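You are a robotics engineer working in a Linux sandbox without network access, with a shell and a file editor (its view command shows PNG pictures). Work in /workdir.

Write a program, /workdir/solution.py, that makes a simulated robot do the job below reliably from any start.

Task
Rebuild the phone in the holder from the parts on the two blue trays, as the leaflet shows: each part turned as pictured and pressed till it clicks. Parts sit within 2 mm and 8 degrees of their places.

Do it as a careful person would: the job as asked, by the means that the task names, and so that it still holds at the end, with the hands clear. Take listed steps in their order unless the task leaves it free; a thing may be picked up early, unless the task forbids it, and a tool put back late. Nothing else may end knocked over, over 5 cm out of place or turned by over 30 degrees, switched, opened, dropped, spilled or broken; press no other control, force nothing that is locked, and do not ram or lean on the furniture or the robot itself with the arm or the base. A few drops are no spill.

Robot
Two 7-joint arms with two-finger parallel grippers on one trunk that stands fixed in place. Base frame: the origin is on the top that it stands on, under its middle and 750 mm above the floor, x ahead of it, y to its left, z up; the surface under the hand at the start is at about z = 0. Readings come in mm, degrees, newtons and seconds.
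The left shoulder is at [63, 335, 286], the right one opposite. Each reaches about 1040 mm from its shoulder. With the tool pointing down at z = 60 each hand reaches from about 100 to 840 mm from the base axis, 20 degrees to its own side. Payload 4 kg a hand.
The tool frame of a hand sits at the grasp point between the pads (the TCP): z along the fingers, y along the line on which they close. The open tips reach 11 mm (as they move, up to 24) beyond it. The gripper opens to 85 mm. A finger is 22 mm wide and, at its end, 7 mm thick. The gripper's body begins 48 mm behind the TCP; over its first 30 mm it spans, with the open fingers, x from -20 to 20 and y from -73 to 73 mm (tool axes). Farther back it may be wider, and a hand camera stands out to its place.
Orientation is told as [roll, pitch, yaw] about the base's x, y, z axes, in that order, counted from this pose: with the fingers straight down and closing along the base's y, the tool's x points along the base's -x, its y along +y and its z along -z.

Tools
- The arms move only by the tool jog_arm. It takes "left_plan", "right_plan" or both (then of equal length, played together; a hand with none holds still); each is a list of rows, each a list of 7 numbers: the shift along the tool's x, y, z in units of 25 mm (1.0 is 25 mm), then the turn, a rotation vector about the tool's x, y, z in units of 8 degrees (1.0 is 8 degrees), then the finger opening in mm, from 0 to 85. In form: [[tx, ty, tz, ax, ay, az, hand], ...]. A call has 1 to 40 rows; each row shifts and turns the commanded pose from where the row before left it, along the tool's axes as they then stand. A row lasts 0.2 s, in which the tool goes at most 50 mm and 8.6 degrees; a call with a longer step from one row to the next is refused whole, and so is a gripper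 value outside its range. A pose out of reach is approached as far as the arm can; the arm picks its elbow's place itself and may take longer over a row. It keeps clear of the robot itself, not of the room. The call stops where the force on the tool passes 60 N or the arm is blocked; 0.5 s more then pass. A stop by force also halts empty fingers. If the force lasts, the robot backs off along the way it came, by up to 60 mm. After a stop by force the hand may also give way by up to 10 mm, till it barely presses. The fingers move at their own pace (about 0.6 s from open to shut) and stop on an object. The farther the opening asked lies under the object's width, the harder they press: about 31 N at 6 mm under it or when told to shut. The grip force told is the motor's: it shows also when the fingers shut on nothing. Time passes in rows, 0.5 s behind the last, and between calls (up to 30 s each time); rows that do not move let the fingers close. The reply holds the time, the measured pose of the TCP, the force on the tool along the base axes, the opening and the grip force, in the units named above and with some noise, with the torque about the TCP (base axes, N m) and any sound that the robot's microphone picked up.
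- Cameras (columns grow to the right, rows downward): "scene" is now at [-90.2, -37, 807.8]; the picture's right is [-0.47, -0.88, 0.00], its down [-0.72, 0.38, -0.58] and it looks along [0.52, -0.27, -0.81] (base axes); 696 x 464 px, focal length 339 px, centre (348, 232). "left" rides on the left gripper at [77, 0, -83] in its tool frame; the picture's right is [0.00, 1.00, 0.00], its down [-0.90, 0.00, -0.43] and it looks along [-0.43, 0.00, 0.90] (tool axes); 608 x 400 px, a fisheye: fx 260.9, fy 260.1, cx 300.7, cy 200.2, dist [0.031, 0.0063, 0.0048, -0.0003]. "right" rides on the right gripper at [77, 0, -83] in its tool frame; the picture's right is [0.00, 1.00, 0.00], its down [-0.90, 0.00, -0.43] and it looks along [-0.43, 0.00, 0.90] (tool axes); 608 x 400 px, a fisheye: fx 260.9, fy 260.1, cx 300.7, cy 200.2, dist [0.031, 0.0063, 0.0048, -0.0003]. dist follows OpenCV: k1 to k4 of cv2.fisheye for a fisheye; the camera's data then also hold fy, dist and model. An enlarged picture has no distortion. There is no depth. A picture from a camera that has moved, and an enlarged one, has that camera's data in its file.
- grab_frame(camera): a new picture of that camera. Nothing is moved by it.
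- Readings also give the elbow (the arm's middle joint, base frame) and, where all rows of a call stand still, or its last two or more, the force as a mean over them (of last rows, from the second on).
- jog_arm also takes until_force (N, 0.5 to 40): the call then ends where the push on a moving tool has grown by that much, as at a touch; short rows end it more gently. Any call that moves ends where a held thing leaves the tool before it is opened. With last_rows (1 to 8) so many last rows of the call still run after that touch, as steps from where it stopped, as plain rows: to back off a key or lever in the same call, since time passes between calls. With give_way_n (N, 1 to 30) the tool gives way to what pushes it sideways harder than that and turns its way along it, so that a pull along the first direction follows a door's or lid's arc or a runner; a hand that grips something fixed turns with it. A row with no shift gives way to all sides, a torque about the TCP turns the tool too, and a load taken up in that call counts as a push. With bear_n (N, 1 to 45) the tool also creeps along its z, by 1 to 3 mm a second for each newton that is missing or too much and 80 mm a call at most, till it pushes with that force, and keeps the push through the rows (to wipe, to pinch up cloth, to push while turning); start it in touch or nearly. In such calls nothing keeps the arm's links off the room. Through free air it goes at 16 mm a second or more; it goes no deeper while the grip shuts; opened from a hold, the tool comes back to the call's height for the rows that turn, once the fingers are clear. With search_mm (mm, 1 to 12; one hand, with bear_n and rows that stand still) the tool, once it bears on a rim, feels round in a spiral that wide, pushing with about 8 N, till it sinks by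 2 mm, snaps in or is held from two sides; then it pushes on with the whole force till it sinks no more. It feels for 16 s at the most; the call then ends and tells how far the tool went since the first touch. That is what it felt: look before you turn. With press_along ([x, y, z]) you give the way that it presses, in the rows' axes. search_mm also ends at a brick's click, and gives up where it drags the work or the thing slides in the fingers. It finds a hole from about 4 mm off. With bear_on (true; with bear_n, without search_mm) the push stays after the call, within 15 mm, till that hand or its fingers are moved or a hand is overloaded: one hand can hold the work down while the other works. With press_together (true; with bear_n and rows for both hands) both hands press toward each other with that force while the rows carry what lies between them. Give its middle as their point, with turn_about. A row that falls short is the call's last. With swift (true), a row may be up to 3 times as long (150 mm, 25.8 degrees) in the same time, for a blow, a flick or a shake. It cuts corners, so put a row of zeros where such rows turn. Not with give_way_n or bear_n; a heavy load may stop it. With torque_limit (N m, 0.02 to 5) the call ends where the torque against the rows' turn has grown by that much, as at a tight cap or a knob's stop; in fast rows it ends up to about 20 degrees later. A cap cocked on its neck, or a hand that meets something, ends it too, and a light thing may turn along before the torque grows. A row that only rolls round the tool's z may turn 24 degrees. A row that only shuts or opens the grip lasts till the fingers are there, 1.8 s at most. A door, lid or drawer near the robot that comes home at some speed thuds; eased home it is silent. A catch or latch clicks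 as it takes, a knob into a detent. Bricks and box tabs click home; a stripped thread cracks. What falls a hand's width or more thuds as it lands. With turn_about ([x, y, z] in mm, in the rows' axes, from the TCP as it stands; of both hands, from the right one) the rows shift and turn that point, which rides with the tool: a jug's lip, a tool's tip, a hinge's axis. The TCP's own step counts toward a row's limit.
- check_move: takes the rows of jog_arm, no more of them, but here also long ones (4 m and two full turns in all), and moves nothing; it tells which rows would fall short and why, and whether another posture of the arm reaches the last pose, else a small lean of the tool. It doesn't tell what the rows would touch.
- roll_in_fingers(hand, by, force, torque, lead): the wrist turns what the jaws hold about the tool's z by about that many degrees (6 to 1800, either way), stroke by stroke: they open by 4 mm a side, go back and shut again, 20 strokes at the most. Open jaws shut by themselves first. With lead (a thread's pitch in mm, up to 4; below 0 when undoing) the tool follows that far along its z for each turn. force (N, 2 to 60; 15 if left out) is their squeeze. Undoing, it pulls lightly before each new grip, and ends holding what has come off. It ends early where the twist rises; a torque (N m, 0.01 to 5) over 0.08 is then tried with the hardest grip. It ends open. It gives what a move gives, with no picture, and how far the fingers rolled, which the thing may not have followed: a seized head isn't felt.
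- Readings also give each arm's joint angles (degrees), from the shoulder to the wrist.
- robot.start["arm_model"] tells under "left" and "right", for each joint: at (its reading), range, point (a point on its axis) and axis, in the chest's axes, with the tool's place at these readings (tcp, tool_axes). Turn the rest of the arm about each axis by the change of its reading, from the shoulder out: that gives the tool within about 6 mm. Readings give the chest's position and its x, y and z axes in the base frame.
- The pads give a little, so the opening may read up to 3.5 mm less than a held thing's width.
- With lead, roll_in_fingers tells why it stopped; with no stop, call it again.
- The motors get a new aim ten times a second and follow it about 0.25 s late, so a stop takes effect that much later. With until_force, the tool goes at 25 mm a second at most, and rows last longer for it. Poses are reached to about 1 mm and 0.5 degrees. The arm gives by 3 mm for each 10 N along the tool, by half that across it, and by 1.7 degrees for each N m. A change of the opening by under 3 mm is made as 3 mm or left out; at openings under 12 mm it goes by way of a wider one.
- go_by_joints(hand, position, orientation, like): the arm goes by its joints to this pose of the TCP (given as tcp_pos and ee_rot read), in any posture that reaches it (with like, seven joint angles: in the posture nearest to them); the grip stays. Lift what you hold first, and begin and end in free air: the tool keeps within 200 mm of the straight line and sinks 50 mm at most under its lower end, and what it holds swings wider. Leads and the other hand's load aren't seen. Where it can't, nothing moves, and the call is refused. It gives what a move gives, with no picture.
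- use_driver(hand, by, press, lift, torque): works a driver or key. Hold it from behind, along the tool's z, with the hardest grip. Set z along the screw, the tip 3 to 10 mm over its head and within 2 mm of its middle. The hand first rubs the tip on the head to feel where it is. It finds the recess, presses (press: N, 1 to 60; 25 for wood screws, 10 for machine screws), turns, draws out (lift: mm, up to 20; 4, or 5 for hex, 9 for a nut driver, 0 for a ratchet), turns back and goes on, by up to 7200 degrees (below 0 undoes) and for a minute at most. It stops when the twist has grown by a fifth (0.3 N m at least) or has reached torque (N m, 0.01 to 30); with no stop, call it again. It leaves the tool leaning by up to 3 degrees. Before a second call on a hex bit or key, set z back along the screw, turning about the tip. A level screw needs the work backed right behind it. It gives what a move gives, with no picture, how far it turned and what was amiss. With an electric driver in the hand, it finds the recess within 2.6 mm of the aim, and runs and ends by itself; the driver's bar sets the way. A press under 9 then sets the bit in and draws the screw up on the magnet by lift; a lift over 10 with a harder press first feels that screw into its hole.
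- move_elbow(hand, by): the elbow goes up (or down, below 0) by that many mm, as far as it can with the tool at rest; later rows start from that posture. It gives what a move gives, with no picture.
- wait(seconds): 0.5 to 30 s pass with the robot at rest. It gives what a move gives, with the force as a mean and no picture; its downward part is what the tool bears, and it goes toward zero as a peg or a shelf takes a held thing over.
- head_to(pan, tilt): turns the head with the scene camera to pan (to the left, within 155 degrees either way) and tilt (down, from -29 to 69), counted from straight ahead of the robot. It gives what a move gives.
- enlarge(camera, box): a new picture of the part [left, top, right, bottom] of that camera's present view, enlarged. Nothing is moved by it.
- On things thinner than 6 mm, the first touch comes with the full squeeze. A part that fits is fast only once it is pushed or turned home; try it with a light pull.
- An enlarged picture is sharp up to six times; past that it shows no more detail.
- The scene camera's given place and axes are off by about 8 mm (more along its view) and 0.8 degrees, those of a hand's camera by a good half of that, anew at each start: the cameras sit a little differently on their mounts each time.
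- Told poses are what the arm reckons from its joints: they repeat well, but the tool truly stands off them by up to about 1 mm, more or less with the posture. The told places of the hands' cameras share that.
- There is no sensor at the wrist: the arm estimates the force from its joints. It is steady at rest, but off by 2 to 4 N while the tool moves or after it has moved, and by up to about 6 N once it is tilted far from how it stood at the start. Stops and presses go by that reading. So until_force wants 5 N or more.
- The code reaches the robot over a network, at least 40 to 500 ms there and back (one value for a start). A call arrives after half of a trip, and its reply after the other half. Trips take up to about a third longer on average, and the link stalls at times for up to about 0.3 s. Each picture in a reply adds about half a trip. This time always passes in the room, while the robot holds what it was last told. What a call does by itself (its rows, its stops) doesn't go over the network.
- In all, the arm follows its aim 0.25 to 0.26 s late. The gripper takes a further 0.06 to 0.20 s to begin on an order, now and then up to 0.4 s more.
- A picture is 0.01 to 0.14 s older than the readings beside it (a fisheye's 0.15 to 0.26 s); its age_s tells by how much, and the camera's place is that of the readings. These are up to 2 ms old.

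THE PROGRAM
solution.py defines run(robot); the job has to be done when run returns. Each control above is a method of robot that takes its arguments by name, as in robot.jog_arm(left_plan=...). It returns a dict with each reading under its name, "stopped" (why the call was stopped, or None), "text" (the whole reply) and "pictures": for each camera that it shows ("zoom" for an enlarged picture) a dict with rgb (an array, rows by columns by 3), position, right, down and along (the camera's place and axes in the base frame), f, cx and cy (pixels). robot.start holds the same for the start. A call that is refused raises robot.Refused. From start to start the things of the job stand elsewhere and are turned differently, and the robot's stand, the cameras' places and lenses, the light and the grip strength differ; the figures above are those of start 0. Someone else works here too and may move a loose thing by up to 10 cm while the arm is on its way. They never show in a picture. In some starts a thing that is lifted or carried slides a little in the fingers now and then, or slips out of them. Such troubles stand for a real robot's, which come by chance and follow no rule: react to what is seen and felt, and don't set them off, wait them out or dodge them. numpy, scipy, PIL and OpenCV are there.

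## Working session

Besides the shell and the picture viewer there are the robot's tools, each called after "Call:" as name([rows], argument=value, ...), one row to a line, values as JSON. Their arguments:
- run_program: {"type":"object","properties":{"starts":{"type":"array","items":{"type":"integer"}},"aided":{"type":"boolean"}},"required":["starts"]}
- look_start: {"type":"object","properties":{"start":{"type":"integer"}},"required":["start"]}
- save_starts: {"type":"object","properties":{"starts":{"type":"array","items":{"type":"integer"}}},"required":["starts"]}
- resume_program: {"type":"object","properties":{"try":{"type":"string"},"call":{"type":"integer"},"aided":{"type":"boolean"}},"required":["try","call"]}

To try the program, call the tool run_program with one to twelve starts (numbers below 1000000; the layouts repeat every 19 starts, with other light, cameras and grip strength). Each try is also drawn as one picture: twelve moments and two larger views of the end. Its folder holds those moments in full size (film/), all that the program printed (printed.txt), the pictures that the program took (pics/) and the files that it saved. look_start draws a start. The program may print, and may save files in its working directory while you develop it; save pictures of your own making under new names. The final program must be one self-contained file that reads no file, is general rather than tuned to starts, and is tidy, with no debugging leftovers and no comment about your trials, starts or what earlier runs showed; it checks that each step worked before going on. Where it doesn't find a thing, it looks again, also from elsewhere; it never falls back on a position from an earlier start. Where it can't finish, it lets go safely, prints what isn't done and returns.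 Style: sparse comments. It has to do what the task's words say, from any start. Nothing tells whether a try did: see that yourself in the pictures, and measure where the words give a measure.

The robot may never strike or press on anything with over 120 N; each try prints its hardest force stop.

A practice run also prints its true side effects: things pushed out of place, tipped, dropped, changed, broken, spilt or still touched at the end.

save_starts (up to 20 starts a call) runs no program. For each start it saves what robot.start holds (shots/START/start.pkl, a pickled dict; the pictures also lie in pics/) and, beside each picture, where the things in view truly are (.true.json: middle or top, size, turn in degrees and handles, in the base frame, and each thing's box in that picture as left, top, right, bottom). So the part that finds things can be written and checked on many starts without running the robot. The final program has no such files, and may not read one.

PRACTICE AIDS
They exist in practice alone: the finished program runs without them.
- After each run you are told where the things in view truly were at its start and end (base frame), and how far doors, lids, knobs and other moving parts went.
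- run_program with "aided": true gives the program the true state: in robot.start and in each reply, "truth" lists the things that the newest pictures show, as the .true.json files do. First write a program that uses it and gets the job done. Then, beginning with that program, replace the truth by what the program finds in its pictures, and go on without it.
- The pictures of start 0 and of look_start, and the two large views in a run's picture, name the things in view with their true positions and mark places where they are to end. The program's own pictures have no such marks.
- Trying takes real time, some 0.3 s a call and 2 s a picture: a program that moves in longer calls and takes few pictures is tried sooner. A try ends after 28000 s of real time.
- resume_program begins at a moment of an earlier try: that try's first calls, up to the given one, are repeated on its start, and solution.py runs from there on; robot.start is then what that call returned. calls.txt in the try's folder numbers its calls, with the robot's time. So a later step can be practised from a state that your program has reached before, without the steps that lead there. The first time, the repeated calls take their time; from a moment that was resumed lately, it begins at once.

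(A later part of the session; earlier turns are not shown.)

View /workdir/runs/025_start7/film.png

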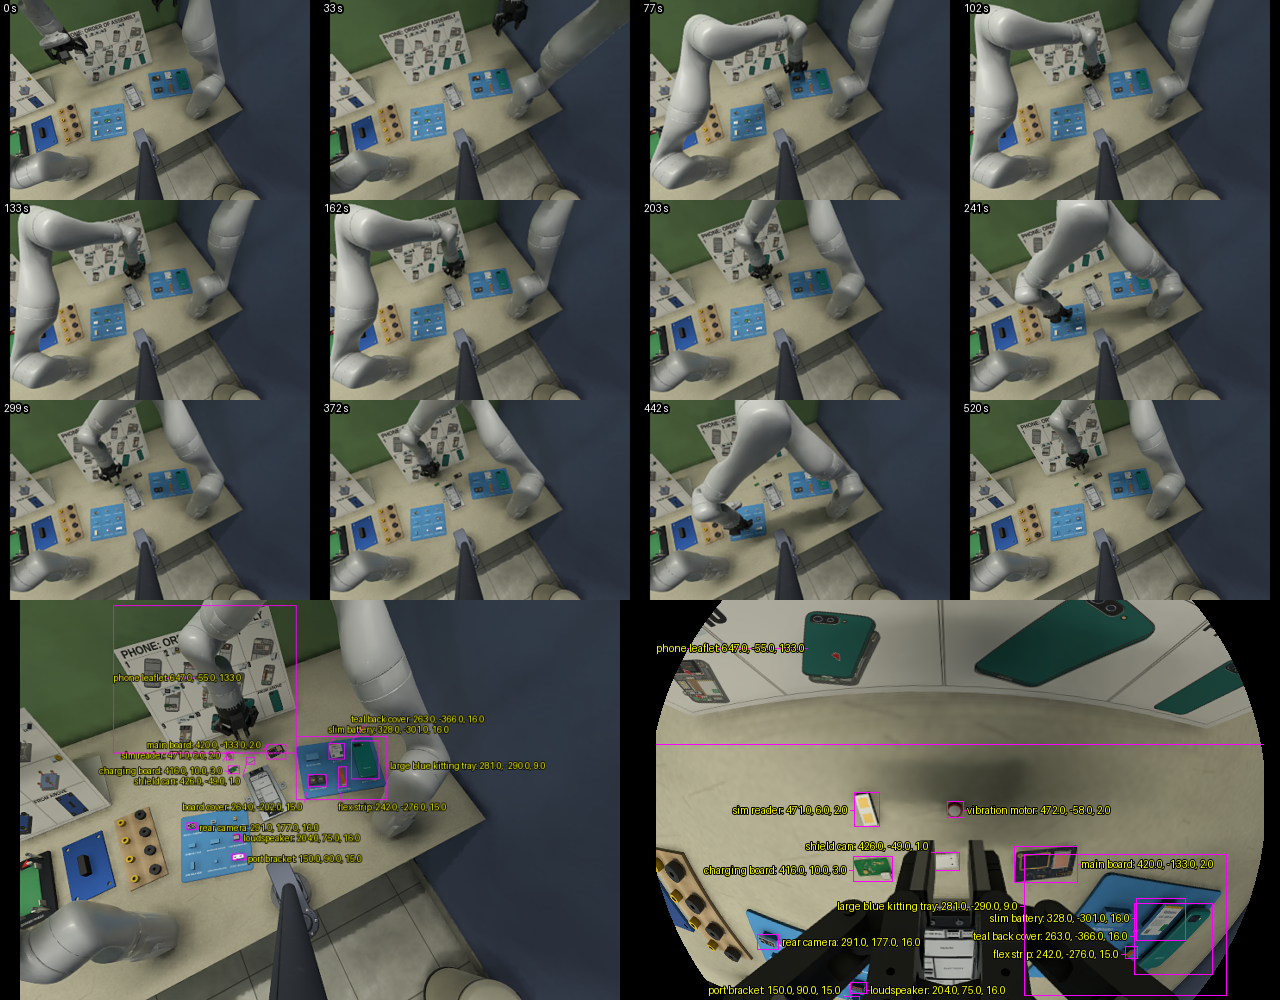

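```bash
cd /workdir && wc -l src/*.py && cat src/a_geom.py src/b_model.py
```

```text
   77 src/a_geom.py
  112 src/b_model.py
  251 src/c_vision.py
  241 src/d_arm.py
  364 src/e_job.py
 1045 total
"""Rebuilds the phone in the holder from the parts on the two blue trays, in the leaflet's order."""
from dataclasses import dataclass

import cv2
import numpy as np
from scipy.spatial.distance import cdist
from scipy.spatial.transform import Rotation


# Poses are 4 x 4 matrices, in millimetres and degrees.

def turn(vector):
    return cv2.Rodrigues(np.radians(np.asarray(vector, float)))[0]


def turn_of(matrix):
    return Rotation.from_matrix(matrix[:3, :3]).as_rotvec(degrees=True)


def pose(position=(0, 0, 0), axes=None, yaw=0.0):
    out = np.eye(4)
    out[:3, :3] = turn([0, 0, yaw]) if axes is None else axes
    out[:3, 3] = position
    return out


def inverse(a):
    return pose(-a[:3, :3].T @ a[:3, 3], a[:3, :3].T)


def apply(a, points):
    return np.asarray(points, float) @ a[:3, :3].T + a[:3, 3]


def nudged(a, step):
    """The pose shifted along and turned about its own axes."""
    return a @ pose(step[:3], turn(step[3:]))


def difference(a, b):
    d = inverse(a) @ b
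    return np.r_[d[:3, 3], turn_of(d)]


def raised(a, height):
    return pose((0, 0, height)) @ a


def at_height(a, z):
    return raised(a, z - a[2, 3])


def bearing(vector):
    return float(np.degrees(np.arctan2(vector[1], vector[0])))


def yaw_of(a):
    return bearing(a[:2, 0])


def levelled(a, z=None):
    return pose((a[0, 3], a[1, 3], a[2, 3] if z is None else z), yaw=yaw_of(a))


def tilt_of(a):
    return float(np.degrees(np.arccos(np.clip(abs(a[2, 2]), 0, 1))))


def wrapped(angle, period=360):
    return (angle + period / 2) % period - period / 2


def square_up(axes):
    u, _, v = np.linalg.svd(np.asarray(axes, float))
    return u @ v


# The things, each as slabs of one colour: x to the phone's right, y to its top, z up from the foot.

def slab(x, y, w, h, corner, low, high=None, fillet=0.0):
    return x, y, w, h, corner, low, low if high is None else high, fillet


def disc(x, y, diameter, low, high=None, fillet=0.0):
    return slab(x, y, diameter, diameter, diameter / 2, low, high, fillet)


def rib(x0, y0, x1, y1):
    return slab((x0 + x1) / 2, (y0 + y1) / 2, x1 - x0 or 1.2, y1 - y0 or 1.2, 0, FLOOR, RIM, 0.9)


FLOOR, RIM = 17.6, 19.6
FAINT = 0.08
EDGE_NOISE = 0.25
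HOLDER = [
    slab(0, 0, 81.5, 166, 0.8, 11.8), slab(0, 0, 59, 127, 10.5, RIM),
    *[slab(0, y, 43.5, 15, 1, 12, 18, 0.55) for y in (-72.2, 72.2)],
    *[disc(x, y, 6.15, 20.25) for x in (-12, 12) for y in (-73, 73)]]
RIBS = [
    rib(-24.5, 60.5, -2.5, 60.5), rib(1.5, 58.4, 11.5, 58.4), rib(15.5, 58.9, 23.5, 58.9),
    rib(1.5, 47.6, 11.5, 47.6), rib(15.5, 47.1, 23.5, 47.1),
    rib(-26.45, 47.5, -26.45, 58.5), rib(-0.5, 47.5, -0.5, 58.5), rib(13.5, 49, 13.5, 57), rib(25.45, 49, 25.45, 57),
    rib(-25, 45.45, 25, 45.45), rib(-26.95, 13.5, -26.95, 43.5), rib(26.95, 13.5, 26.95, 43.5),
    rib(-26.5, 11.45, 25.5, 11.45), rib(-14.45, -38.5, -14.45, 9.5), rib(-26.5, -16.55, -16.5, -16.55),
    rib(-26, -24.6, -17, -24.6), rib(-26, -37.5, -17, -37.5), rib(27.4, -38.5, 27.4, 9.5),
    rib(-24.5, -40.55, 25.5, -40.55), rib(-26.45, -57.5, -26.45, -42.5), rib(6, -57.5, 6, -42.5),
    rib(26.45, -57.5, 26.45, -42.5), rib(-24.5, -59.5, 4, -59.5), rib(8, -59.5, 24.5, -59.5)]
SLABS = {
    "earpiece": [slab(0, 0, 11.95, 8.95, 1.3, 0.2, 4.55, 0.35), slab(0, 0, 9, 5.5, 1.1, 4.55)],
    "front camera": [slab(0, 0, 9.85, 9.85, 0.9, 0.2, 4.5, 0.3), slab(0, 0, 7.5, 7.5, 0.8, 4.6, 5.05),
                     disc(0, 0, 4.1, 5.25)],
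    "rear camera": [slab(0, 0, 23.9, 12.8, 1.6, 0.2, 4.55, 0.35), slab(0, 0, 22.35, 11.35, 1.1, 4.85),
                    disc(-5.5, 0, 8.3, 6.35), disc(-5.5, 0, 6.55, 6.35), disc(6.5, 0, 5.65, 5.75),
                    disc(6.5, 0, 4.4, 5.75), slab(6.5, 0, 7, 7, 0, 4.95)],
    "main board": [slab(0, 0, 52, 32, 2.1, 1, 2.05, 0.1), slab(-10, 5, 24.8, 15.8, 1, 2.1),
                   slab(-10, 5, 22.85, 13.8, 0.4, 2.1), slab(13, 4, 14.9, 18, 0.5, 2.1, 4.1, 0.3),
                   slab(13, 4, 11.7, 14.1, 0, 4.2), disc(-23, 12.5, 3.9, 2.1), disc(23, -12.5, 3.9, 2.1)],
    "shield can": [slab(0, 0, 23.9, 14.9, 1.05, 0.1, 2.35, 0.3), slab(0, 0, 20, 11, 1.1, 2.45),
                   *[disc(x, y, 1, 2.45) for x in (-7, 7) for y in (-3, 3)]],
    "charging board": [slab(0, 0, 30.4, 16.95, 1.55, 1, 2, 0.15), slab(10.4, -7.95, 9, 8, 1.2, 2.4, 5.1, 1.3),
                       disc(-7, -3.5, 4.05, 2, 3.1), slab(6.25, 4.85, 8.5, 0.6, 0, 2.05),
                       slab(6.25, 3.15, 8.5, 0.6, 0, 2.05)],
    "loudspeaker": [slab(0, 0, 18.4, 17, 2.1, 0.1, 5, 0.55), slab(0, -2, 13.9, 9.4, 1.1, 5.2),
                    slab(0, 6.2, 12, 2.5, 0, 5.15)],
    "vibration motor": [disc(0, 0, 10.95, 0.1, 3.95, 0.85), disc(0, 0, 8.5, 4.15)],
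    "sim reader": [slab(0, 0, 11.9, 25.9, 0.8, 0.1, 2.5, 0.2), slab(0, 0, 11.25, 25.3, 0.7, 3.35),
                   *[slab(0, y, 7.1, 7.6, 0, 3.5) for y in (-6.3, 6.3)]],
    "slim battery": [slab(0, 0, 38.9, 49.5, 1.3, 0, 5.1, 0.5), slab(0, 23.15, 39, 3.1, 0, 5.1),
                     slab(14.1, -11.2, 9, 12, 0, 5.1), slab(-12, -17.6, 8, 8, 0, 5.1)],
    "flex strip": [slab(0, 0, 12.1, 57.5, 0, 3.08, 3.4), *[slab(0, y, 12.1, 5, 0, 3.45) for y in (-31.25, 31.25)]],
    "port bracket": [slab(0, 0, 29.9, 10.85, 1.6, 4, 5, 0.2), *[slab(x, 0, 6, 3, 0, 5.05) for x in (-7, 7)]],
    "board cover": [slab(0, 0, 51.1, 31.05, 1.7, 4, 5, 0.3), *[slab(x, 0, 16, 22, 0, 5.15) for x in (-12, 12)],
                    *[slab(x, 0, 10.1, 3.1, 0, 5.15) for x in (-12, 12)]],
    "teal back cover": [slab(0, 0, 60.1, 127.8, 10.5, 0, 5.9, 2.65), slab(-12, 51, 24.6, 12.9, 5, 6.35),
                        disc(5.4, 51.1, 3.85, 6.3)],
}

# A spot (x, y, z, radius) that is redder than its counterpart, on each part that has a wrong way round.
MARKS = {"rear camera": (6.5, 0, 5, 3.5), "main board": (13, 4, 4.2, 5), "charging board": (10.4, -7.95, 5.1, 3),
         "loudspeaker": (0, 6.2, 5.15, 1), "slim battery": (0, 23.15, 5.1, 1), "teal back cover": (-12, 51, 6.35, 4)}
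# The finger pads, wide open, as the hand's camera sees them: x along the tool's y, y along its z.
PADS = [s for side in (-1, 1) for s in (slab(side * 46.35, -19.6, 6.7, 34.4, 0, -11, 11),
                                        slab(side * 47.15, -19.6, 5.1, 34.4, 0, 11.01))]
TRAY, FOOT, PEDESTAL, PROUD = 5.4, 13.0, 7.6, 1.0


def fingers(opening):
    return [s for side in (-1, 1) for s in (slab(0, side * (opening / 2 + 3.6), 22, 7.2, 0, 2, 37.5),
                                            slab(0, side * (opening / 2 + 12), 13, 14, 0, 6, 60),
                                            slab(0, side * (opening / 2 + 12), 30, 22, 0, 34, 70))]


@dataclass
class Part:
    name: str
    seat: tuple     # the middle of its foot in the phone
    period: int     # the turn after which it looks the same; 0 if round
    grips: tuple    # each: the axis along which the fingers close, the width there, the shift across
    bite: float     # the height of the fingertips over its foot
    button: tuple = (0, 0)

    def __post_init__(self):
        self.shape = Shape(SLABS[self.name], 0.5)
        self.top = float(self.shape.high.max())
        self.place = None
        self.misses = []
        x, y, z = self.seat
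        self.seated = [np.add(s, (x, y, 0, 0, 0, z, z, 0)) for s in SLABS[self.name]]

    def doubt(self, *spread):
        return [*spread[:5], spread[5] if self.period else 0.01]


def parts_in_order():
    return [
        Part("earpiece", (6.5, 53, FLOOR), 180, (("y", 9, 0),), 1.1),
        Part("front camera", (19.5, 53, FLOOR), 90, (("y", 10, 4.5),), 1.3),
        Part("rear camera", (-13.5, 53, FLOOR), 360, (("y", 13, 0),), 1.5),
        Part("main board", (0, 28.5, FLOOR), 360, (("x", 52, 0),), -0.8, (-2, 0)),
        Part("shield can", (-10, 33.5, RIM), 180, (("x", 24, 0), ("y", 15, 0)), -1.1),
        Part("charging board", (-10.35, -50, FLOOR), 360, (("x", 30.5, 0),), -0.8, (-2, 0)),
        Part("loudspeaker", (16.15, -50, FLOOR), 360, (("y", 17, 1.5),), 1.5),
        Part("vibration motor", (-21.5, -31, FLOOR), 0, (("x", 11, 0),), 1.0),
        Part("sim reader", (-21.5, -2.5, FLOOR), 180, (("x", 12, 0),), 0.3),
        Part("slim battery", (6.5, -14.5, FLOOR), 360, (("x", 39, 3),), 2.0),
        Part("flex strip", (-4, -15, RIM), 180, (("x", 12, 23), ("x", 12, -23)), 0.3),
        Part("port bracket", (-10.35, -48, RIM), 180, (("x", 30, 0),), 1.7),
        Part("board cover", (0, 28.5, RIM), 180, (("x", 51, 0), ("y", 31, 0)), 1.7),
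        Part("teal back cover", (0, 0, RIM), 360, (("x", 60, 0),), 0.5)]
```

```bash
cd /workdir && cat src/c_vision.py
```

```text
# Seeing

class View:
    """A picture with its camera's pose: the told one, unless a better one is known."""

    def __init__(self, picture, camera=None):
        self.rgb = picture["rgb"]
        axes = square_up(np.array([picture["right"], picture["down"], picture["along"]]).T)
        self.camera = pose(picture["position"], axes) if camera is None else camera
        self.focal = np.array([picture["f"], picture.get("fy", picture["f"])])
        self.centre = np.array([picture["cx"], picture["cy"]]) - 0.5
        self.dist = picture["dist"] if picture.get("model") == "fisheye" else None
        self.size = np.array(self.rgb.shape[1::-1])
        self.tone = cv2.GaussianBlur(np.sqrt(self.rgb.astype(np.float32) + 6), (0, 0), 0.9)

    def project(self, points, camera=None):
        p = apply(inverse(self.camera if camera is None else camera), points)
        if self.dist is None:
            return p[..., :2] / np.maximum(p[..., 2:], 1) * self.focal + self.centre
        radius = np.maximum(np.linalg.norm(p[..., :2], axis=-1, keepdims=True), 1e-9)
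        angle = np.arctan2(radius, p[..., 2:])
        bent = angle * (1 + sum(k * angle ** (2 * i + 2) for i, k in enumerate(self.dist)))
        return p[..., :2] / radius * bent * self.focal + self.centre

    def inside(self, pixels, margin=1):
        return ((pixels >= margin) & (pixels <= self.size - 1 - margin)).all(-1)

    def scale(self, point):
        return self.focal[0] / max(apply(inverse(self.camera), point)[2], 1)

    @staticmethod
    def sample(image, pixels):
        pixels = pixels.astype(np.float32)
        return cv2.remap(image, pixels[..., 0], pixels[..., 1], cv2.INTER_LINEAR, borderMode=cv2.BORDER_REPLICATE)

    def redness(self, place, x, y, z, radius):
        dx, dy = np.meshgrid(*[np.linspace(-radius, radius, 9)] * 2)
        pixels = self.project(apply(place, np.dstack([x + dx, y + dy, z + 0 * dx])))
        colour = self.sample(self.rgb, pixels).mean((0, 1)) + 5
        return colour[0] / colour.sum()

    def plan(self, image, middle, reach, cell):
        """The picture laid on the level plane through middle: columns along x, rows along y."""
        steps = np.arange(-int(reach / cell), int(reach / cell) + 1) * cell
        x, y = np.meshgrid(middle[0] + steps, middle[1] + steps)
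        points = np.dstack([x, y, np.full_like(x, middle[2])])
        pixels = self.project(points)
        blur = 0.4 * cell * self.scale(middle)
        image = cv2.GaussianBlur(image, (0, 0), blur) if blur > 0.6 else image
        return self.sample(image, pixels), self.inside(pixels), points


class Shape:
    """Points round the outlines of a thing's slabs."""

    def __init__(self, slabs, spacing=0.8):
        self.slabs = np.array(slabs, float)
        rows = []
        for index, (x, y, w, h, corner, low, high, fillet) in enumerate(self.slabs):
            core = np.array([w / 2 - corner, h / 2 - corner])
            for quarter, signs in enumerate(((1, 1), (-1, 1), (-1, -1), (1, -1))):
                normal = np.round([np.cos(quarter * np.pi / 2), np.sin(quarter * np.pi / 2)])
                half = core[1 - quarter % 2] - (0 if corner else 0.3)
                count = int(round(2 * half / spacing)) if half > 0.4 else 0
                for along in (np.arange(count) + 0.5) / max(count, 1) * 2 * half - half:
                    point = normal * [w / 2, h / 2] + along * normal[::-1]
                    rows.append([x + point[0], y + point[1], *normal, low, high, fillet, index])
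                count = int(round(corner * np.pi / 2 / spacing))
                for angle in (quarter + (np.arange(count) + 0.5) / max(count, 1)) * np.pi / 2:
                    normal = np.array([np.cos(angle), np.sin(angle)])
                    point = core * signs + corner * normal
                    rows.append([x + point[0], y + point[1], *normal, low, high, fillet, index])
        rows = np.array(rows)
        self.xy, self.normal, self.low, self.high, self.fillet = rows[:, :2], rows[:, 2:4], *rows[:, 4:7].T
        self.slab = rows[:, 7].astype(int)
        self.solids = self.slabs[self.slabs[:, 6] - self.slabs[:, 5] > 0.3]
        self.radius = np.linalg.norm(self.xy, axis=1).max()

    def silhouette(self, eye):
        """Far sides show their rounded upper edge, near sides their lower one."""
        outward = ((eye[:2] - self.xy) * self.normal).sum(1)
        upward = eye[2] - self.high
        length = np.hypot(outward, upward)
        far = outward < 0
        inset = np.where(far, self.fillet * (1 - upward / length), 0)
        z = np.where(far, self.high - self.fillet * (1 + outward / length), self.low)
        return np.c_[self.xy - inset[:, None] * self.normal, z]

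    def hides(self, points, eye, grow=0.0, own=None):
        """Which points lie behind one of the solid slabs; own names the slab that each point is on."""
        hidden = np.zeros(len(points), bool)
        for index, (x, y, w, h, corner, low, high, fillet) in enumerate(self.slabs):
            if high - low > 0.3:
                half = np.array([w, h]) / 2 + grow - 0.2 * corner
                ends = np.array([[*([x, y] - half), low], [*([x, y] + half), high + grow - 0.3 * fillet]])
                with np.errstate(divide="ignore", invalid="ignore"):
                    hits = (ends[:, None] - points) / (eye - points)
                behind = hits.min(0).max(1).clip(1e-3) < hits.max(0).min(1)
                hidden |= behind if own is None else behind & (own != index)
        return hidden


class Edges:
    """The brightness and colour steps across a shape's outlines in one view."""

    def __init__(self, view, shape, place, reach, screens=()):
        eye = view.camera[:3, 3]
        own_eye = apply(inverse(place), eye)
        points = shape.silhouette(own_eye)
        seen = ~shape.hides(points, own_eye, -0.05, shape.slab)
        for screen, screen_place, grow in screens:
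            back = inverse(screen_place)
            seen &= ~screen.hides(apply(back @ place, points), apply(back, eye), grow)
        pixels = view.project(apply(place, points))
        seen &= view.inside(pixels, 4)
        self.view, self.points, self.pixels, self.slab = view, points[seen], pixels[seen], shape.slab[seen]
        self.scale = view.scale(place[:3, 3])
        self.count = int(seen.sum())
        if not self.count:
            return
        tangent = np.c_[-shape.normal[seen, 1], shape.normal[seen, 0], np.zeros(self.count)]
        along = view.project(apply(place, self.points + 0.1 * tangent)) - self.pixels
        along /= np.linalg.norm(along, axis=1, keepdims=True)
        self.across = along[:, ::-1] * [1, -1]
        self.span = int(reach * self.scale) + 3
        steps = np.arange(-self.span - 1, self.span + 2)
        grid = self.pixels[:, None] + steps[:, None] * self.across[:, None]
        side = max(1.0, 0.2 * self.scale)
        profile = sum(view.sample(view.tone, grid + k * side * along[:, None]) for k in (-1, 0, 1)) / 3
        self.step = np.linalg.norm(profile[:, 2:] - profile[:, :-2], axis=2) / 2

    def shift(self, place, camera=None):
        """How far each point moves across its outline, in pixels."""
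        return ((self.view.project(apply(place, self.points), camera) - self.pixels) * self.across).sum(1)

    def slope(self, place):
        here = self.shift(place)
        return np.array([self.shift(nudged(place, 0.01 * unit)) - here for unit in np.eye(6)]).T / 0.01

    def nearest(self, expected, window):
        """The best step near each expected offset, and how clear it is."""
        step = self.step
        offsets = np.arange(1, step.shape[1] - 1) - self.span
        peak = (step[:, 1:-1] >= step[:, :-2]) & (step[:, 1:-1] > step[:, 2:])
        closeness = np.exp(-0.5 * ((offsets - expected[:, None]) / window) ** 2)
        best = np.argmax(peak * np.sqrt(step[:, 1:-1]) * closeness, axis=1)
        rows = np.arange(self.count)
        a, b, c = step[rows, best], step[rows, best + 1], step[rows, best + 2]
        found = offsets[best] + np.clip((a - c) / np.minimum(2 * (a - 2 * b + c), -1e-6), -0.5, 0.5)
        return found, peak[rows, best] * b ** 2 / (b ** 2 + FAINT ** 2)


@dataclass
class Sighting:
    place: np.ndarray
    share: float
    count: int


def share(sighting):
    return sighting.share


def vote(edge_sets, shape, place, reach, swing):
    """The shift and turn in the thing's own plane that puts most of its outline on steps."""
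    cell = max(0.2, 1.2 / max(e.scale for e in edge_sets), reach / 12)
    shifts = np.arange(-int(reach / cell), int(reach / cell) + 1) * cell
    angle = np.degrees(cell / shape.radius)
    turns = np.arange(-int(swing / angle), int(swing / angle) + 1) * angle
    grid = np.stack(np.meshgrid(shifts, shifts, turns), -1).reshape(-1, 3)
    score = np.zeros(len(grid))
    for e in edge_sets:
        some = slice(None, None, 1 + e.count // 300)
        strength = e.step[some] / (e.step[some] + 2 * FAINT)
        strength = cv2.GaussianBlur(strength, (0, 1), max(0.5, 0.4 * cell * e.scale))
        strength -= 0.7 * cv2.GaussianBlur(strength, (0, 1), max(3, 2 * cell * e.scale))
        index = np.rint(grid @ e.slope(place)[some][:, [0, 1, 5]].T).astype(int) + e.span
        score += strength[np.arange(len(strength)), index.clip(0, 2 * e.span)].sum(1) * some.step
    x, y, yaw = grid[np.argmax(score)]
    return nudged(place, [x, y, 0, 0, 0, yaw])


def fit(views, shape, guess, doubt, reach=0.0, swing=0.0, screens=()):
    """Refines a pose. doubt is the spread allowed round the guess along and about each of its axes."""
    def edges(at, width):
        return [e for e in (Edges(v, shape, at, width, screens) for v in views) if e.count]

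    place = guess
    while reach > 0.4:
        sets = edges(place, 1.5 * reach + np.radians(swing) * shape.radius)
        if sets:
            place = vote(sets, shape, place, reach, swing)
        reach, swing = (reach / 4, swing / 3) if reach > 2 else (0, 0)
    for window in (0.5, 0.3, 0.2):
        sets = edges(place, 2 * window)
        if not sets:
            return Sighting(place, 0.0, 0)
        for _ in range(4):
            matrix = np.diag(1 / np.square(doubt))
            pull = -matrix @ difference(guess, place)
            agreement = []
            for e in sets:
                width = max(window * e.scale, 5 * window)
                here = e.shift(place)
                found, clear = e.nearest(here, width)
                miss = found - here
                agreement.append(clear * np.clip(1 - (miss / (1.5 * width)) ** 2, 0, 1) ** 2)
                slope = e.slope(place)
                weight = agreement[-1] / (EDGE_NOISE * max(e.scale, 5)) ** 2
                matrix += slope.T * weight @ slope
                pull += slope.T @ (weight * miss)
            place = nudged(place, np.linalg.solve(matrix, pull))
    agreement = np.concatenate(agreement)
    return Sighting(place, float(agreement.mean()), len(agreement))


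def candidates(view, shape, middle, reach, yaws, count=4, coarsest=2.0):
    """Level poses within reach of middle where the picture's edges run as the shape's do."""
    cell = float(np.clip(shape.radius / 18, 0.8 / view.scale(middle), coarsest))
    top = float(np.median(shape.high))
    image, valid, points = view.plan(view.tone, middle + [0, 0, top], reach + shape.radius + 4 * cell, cell)
    gx, gy = (cv2.Sobel(image, cv2.CV_32F, *order, scale=1 / 8) for order in ((1, 0), (0, 1)))
    xx, yy, xy = (gx * gx).sum(2), (gy * gy).sum(2), (gx * gy).sum(2)
    power = xx + yy
    valid = cv2.erode(valid.astype(np.uint8), np.ones((5, 5)))
    field = np.dstack([xx - yy, 2 * xy]) * (valid / (power + cv2.blur(power, (7, 7)) + FAINT ** 2))[..., None]
    field = cv2.GaussianBlur(field.astype(np.float32), (0, 0), 0.6)
    half = int(shape.radius / cell) + 3
    eye = view.camera[:3, 3] - middle
    best = np.full(np.array(field.shape[:2]) - 2 * half, -1.0)
    best_yaw = np.zeros_like(best)
    for yaw in yaws:
        axes = turn([0, 0, yaw])
        outline = shape.silhouette(eye @ axes) @ axes.T
        flat = outline[:, :2] - (outline[:, 2:] - top) * eye[:2] / (eye[2] - top)
        column, row = (np.rint(flat / cell).astype(int) + half).clip(0, 2 * half).T
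        normal = shape.normal @ axes[:2, :2].T
        template = np.zeros((2 * half + 1, 2 * half + 1, 2), np.float32)
        template[row, column] = np.c_[normal[:, 0] ** 2 - normal[:, 1] ** 2, 2 * normal[:, 0] * normal[:, 1]]
        score = cv2.matchTemplate(field, template, cv2.TM_CCORR) / np.count_nonzero(template.any(2))
        best_yaw[score > best] = yaw
        best = np.maximum(best, score)
    found = []
    for _ in range(count):
        row, column = np.unravel_index(np.argmax(best), best.shape)
        x, y, _ = points[row + half, column + half]
        found.append((float(best[row, column]), pose((x, y, middle[2]), yaw=best_yaw[row, column])))
        cv2.circle(best, (int(column), int(row)), half // 2, -1, -1)
    return found
```

```bash
cd /workdir && cat src/d_arm.py
```

```text
# Moving

DOWN = np.diag([-1.0, 1.0, -1.0])
PAD = 11.0
ROOM = 118.0
MAST = np.linspace([-20, 0, 0], [-50, 0, 800], 16)
SPARE = np.array([8, 8, 8, 1.2, 8, 8, 8])


class Trouble(Exception):
    pass


def tip_length(opening):
    """The fingertips swing on an arc, so their reach beyond the TCP changes with the opening."""
    return np.sqrt(57.5 ** 2 - (opening / 2 - 5.5) ** 2) - 33.1


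def tool_at(tips, opening):
    return tips @ pose((0, 0, -tip_length(opening)))


class Chain:
    """An arm's kinematics, from the robot's own model."""

    def __init__(self, start, side):
        model = start["arm_model"][side]
        chest = pose(start["chest position"], square_up(np.array(start["chest axes"]).T))
        self.at = np.array(model["at"])
        self.limits = np.array(model["range"]).T
        self.points = apply(chest, model["point"])
        self.axes = np.array(model["axis"]) @ chest[:3, :3].T
        self.axes /= np.linalg.norm(self.axes, axis=1, keepdims=True)
        self.tool = chest @ pose(model["tcp"], square_up(np.array(model["tool_axes"]).T))
        self.shoulder = self.points[1]

    def forward(self, joints):
        carried, points, axes = np.eye(4), [], []
        for point, axis, change in zip(self.points, self.axes, joints - self.at):
            points.append(apply(carried, point))
            axes.append(carried[:3, :3] @ axis)
            spin = turn(axis * change)
            carried = carried @ pose(point - spin @ point, spin)
        return carried @ self.tool, np.array(points), np.array(axes)

    def follow(self, joints, target, free=np.ones(7), rounds=3):
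        """The nearest joint angles for the target, or None."""
        for _ in range(rounds + 1):
            tool, points, axes = self.forward(joints)
            spin = cv2.Rodrigues(target[:3, :3] @ tool[:3, :3].T)[0].ravel()
            miss = np.r_[(target[:3, 3] - tool[:3, 3]) / 300, spin]
            if np.abs(miss).max() < 2e-3:
                return joints
            jacobian = np.c_[np.cross(axes, tool[:3, 3] - points) / 300, axes].T * free
            step = np.degrees(jacobian.T @ np.linalg.solve(jacobian @ jacobian.T + 1e-5 * np.eye(6), miss))
            joints = joints + step * min(1, 30 / np.abs(step).max())
        return None

    def posture(self, target):
        """Joint angles with the elbow straight up, or None."""
        joints = np.array([0.0, 35, 0, 100, 0, 45, 0])
        wrist, elbow = apply(target, [0, 0, -300]) - self.shoulder, self.forward(joints)[1][3] - self.shoulder
        joints[0] = wrapped(bearing(wrist) - bearing(elbow)) * self.axes[0, 2]
        joints[6] = difference(self.forward(joints)[0], target)[5]
        joints = self.follow(joints, target, np.array([1, 1, 0, 1, 1, 1, 1]), 20)
        return None if joints is None else wrapped(joints)

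    def allows(self, joints):
        return joints is not None and (joints > self.limits[0] + 8).all() and (joints < self.limits[1] - SPARE).all()

    def skeleton(self, joints):
        tool, points, _ = self.forward(joints)
        corners = [points[1] * [1, 1, 0], points[1], points[3], points[5], apply(tool, [0, 0, -60])]
        return np.vstack([np.linspace(a, b, 8) for a, b in zip(corners, corners[1:])] + [apply(tool, [55, 0, -90])])

    def staging(self, place):
        """A pose well above this one, where the arm is free to turn."""
        x, y, _ = place[:3, 3] - self.shoulder
        radius = np.hypot(x, y)
        xy = self.shoulder[:2] + np.array([x, y]) * np.clip(radius, 250, 640) / radius
        return pose((*xy, max(place[2, 3], 170)), place[:3, :3])

    def between(self, a, b, step=45, swing=8):
        """Poses along the way from a to b, bent round the shoulder."""
        ends = [p[:3, 3] - self.shoulder for p in (a, b)]
        first, last = (np.array([np.hypot(*end[:2]), bearing(end), end[2]]) for end in ends)
        spin = difference(a, b)[3:]
        length = np.linalg.norm((last - first) * [1, np.radians(max(first[0], last[0])), 1])
        count = max(1, int(np.ceil(max(length / step, np.linalg.norm(spin) / swing))))
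        poses = []
        for t in np.arange(1, count + 1) / count:
            radius, angle, height = first + t * (last - first)
            poses.append(pose(self.shoulder + turn([0, 0, angle]) @ [radius, 0, height], a[:3, :3] @ turn(t * spin)))
        return poses


class Arm:
    def __init__(self, robot, side):
        self.robot, self.side = robot, side
        self.outward = 1 if side == "left" else -1
        self.chain = Chain(robot.start, side)
        self.reply = robot.start
        self.opening = 85.0
        self.aim = self.lookout = self.rest = self.tcp
        self.neighbour = None
        self.lag = np.zeros(3)
        self.levels = []
        self.clicked = False
        self.whole = View(robot.grab_frame(camera=side)["pictures"][side])
        self.mount = inverse(self.tcp) @ self.whole.camera

    def reading(self, name):
        return np.array(self.reply[f"{self.side}_{name}"], float)

    @property
    def tcp(self):
        axes = Rotation.from_euler("xyz", self.reading("ee_rot"), degrees=True).as_matrix()
        return pose(self.reading("tcp_pos"), axes @ DOWN)

    @property
    def tips(self):
        return self.tcp @ pose((0, 0, tip_length(self.width)))

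    @property
    def width(self):
        return float(self.reading("gripper_width"))

    @property
    def screen(self):
        return Shape(fingers(self.width), 30), self.tips @ pose(axes=DOWN), 0.8

    def reaches(self, targets, joints=None):
        """Whether the arm gets through the targets, clear of the other arm and with its elbow over the work."""
        here, joints = (self.aim, self.reading("joint angles")) if joints is None else (targets[0], joints)
        lane = max(self.outward * self.chain.shoulder[1], self.outward * self.rest[1, 3]) + 15
        for target in targets:
            if np.linalg.norm(difference(here, target)[3:]) > 135:
                return False
            for step in self.chain.between(here, target, 70, 15):
                joints = self.chain.follow(joints, step)
                if not self.chain.allows(joints):
                    return False
                skeleton = self.chain.skeleton(joints)
                if (self.outward * skeleton[:20, 1]).max() > lane or cdist(skeleton, self.neighbour).min() < ROOM:
                    return False
            here = target
        return True

    def play(self, poses, **options):
        """Runs through the poses, one a row, and tells why it stopped, if it did."""
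        for first in range(0, len(poses), 40):
            path = [self.aim] + poses[first:first + 40]
            rows = [[*map(float, difference(a, b) / np.repeat([25, 8], 3)), float(self.opening)]
                    for a, b in zip(path, path[1:])]
            self.reply = self.robot.jog_arm(**{f"{self.side}_plan": rows}, **options)
            self.aim = path[-1]
            self.clicked |= any(word in self.reply["text"] for word in ("snap", "click"))
            if self.reply["stopped"]:
                return self.reply["stopped"]
        return None

    def go(self, *targets, step=45, swing=8):
        poses = [self.aim]
        for target in targets:
            poses += self.chain.between(poses[-1], pose(self.lag) @ target, step, swing)
        stopped = self.play(poses[1:] + poses[-1:])
        if stopped:
            self.aim, self.lag = self.tcp, np.zeros(3)
            raise Trouble(f"the {self.side} arm was stopped ({stopped})")
        behind = self.aim[:3, 3] - self.tcp[:3, 3] - self.lag
        if np.linalg.norm(behind) > 6:
            raise Trouble(f"the {self.side} arm fell short of its aim")
        self.lag += 0.15 * np.clip(behind, -1.5, 1.5)

    def settle(self, target, leeway, tries=12):
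        """Each move ends a little off, so hop back until the readings are within leeway, in the tool's axes."""
        self.go(target)
        for attempt in range(tries):
            if (np.abs(difference(target, self.tcp)[:3]) <= np.array(leeway) * (1 + attempt / tries)).all():
                return
            self.go(raised(target, 2.5), target)

    def swing_to(self, target):
        turned = Rotation.from_matrix(target[:3, :3] @ DOWN).as_euler("xyz", degrees=True)
        self.reply = self.robot.go_by_joints(hand=self.side, position=target[:3, 3].tolist(),
                                             orientation=turned.tolist(), like=self.chain.posture(target).tolist())
        self.aim, self.lag = self.tcp, np.zeros(3)
        if self.reply["stopped"]:
            raise Trouble(f"the {self.side} arm was stopped ({self.reply['stopped']})")

    def travel(self, targets):
        """Goes to the first target, changing posture on the way if the later ones need that."""
        high = [self.chain.staging(targets[0])] if self.aim[2, 3] > 150 else []
        if self.reaches(high + targets):
            return self.go(*high, targets[0])
        self.go(self.chain.staging(self.aim))
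        self.swing_to(self.chain.staging(targets[0]))
        self.go(targets[0])

    def retire(self, place):
        if np.linalg.norm(self.aim[:3, 3] - place[:3, 3]) > 10:
            if self.aim[2, 3] < 150:
                self.go(at_height(self.aim, max(self.aim[2, 3], 70)), self.chain.staging(self.aim))
            if self.reaches([place]):
                return self.go(place)
            self.swing_to(place)

    def grip(self, opening):
        self.opening = float(np.clip(opening, 0, 85))
        self.play([self.aim] * 2)

    def lower(self, depth, force, briskly=0.0):
        """Goes straight down until the push has grown by force; tells whether it did."""
        top = self.aim
        drops = np.r_[np.arange(briskly, 0, -4)[::-1], np.arange(max(briskly, 0) + 1, depth + 1)]
        stopped = self.play([raised(top, -drop) for drop in drops], until_force=force)
        if stopped:
            self.aim = at_height(top, self.tcp[2, 3] + self.lag[2])
        return bool(stopped)

    def look(self, point, reach):
        """An enlarged picture of all within reach of point."""
        whole, camera = self.whole, self.tcp @ self.mount
        middle = whole.project(point, camera)
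        half = np.clip(whole.focal[0] * np.arctan(reach / np.linalg.norm(point - camera[:3, 3])), 50, 195)
        middle = np.clip(middle, half, whole.size - half)
        box = np.rint(np.r_[middle - half, middle + half]).astype(int).tolist()
        return View(self.robot.enlarge(camera=self.side, box=box)["pictures"]["zoom"], camera)

    def calibrate(self):
        """Finds how the camera sits on its mount from where it sees the open fingers."""
        self.grip(85)
        pads, frame = Shape(PADS, 0.5), pose((0, 0, tip_length(85)), np.roll(np.eye(3), 1, axis=0))
        view = self.look((self.tcp @ frame)[:3, 3], 68)
        view.camera = inverse(frame) @ self.mount
        guesses = [candidates(view, pads, np.array([0, 0, z]), 25, [0], 1, 0.5)[0] for z in np.arange(-15, 15, 0.75)]
        guesses.sort(key=lambda guess: -guess[0])
        seen = max((fit([view], pads, place, [5, 5, 5, 0.4, 0.4, 0.4], 1) for _, place in guesses[:4]), key=share)
        if seen.share > 0.72:
            self.mount = frame @ inverse(seen.place) @ view.camera
        return seen.share > 0.72
```

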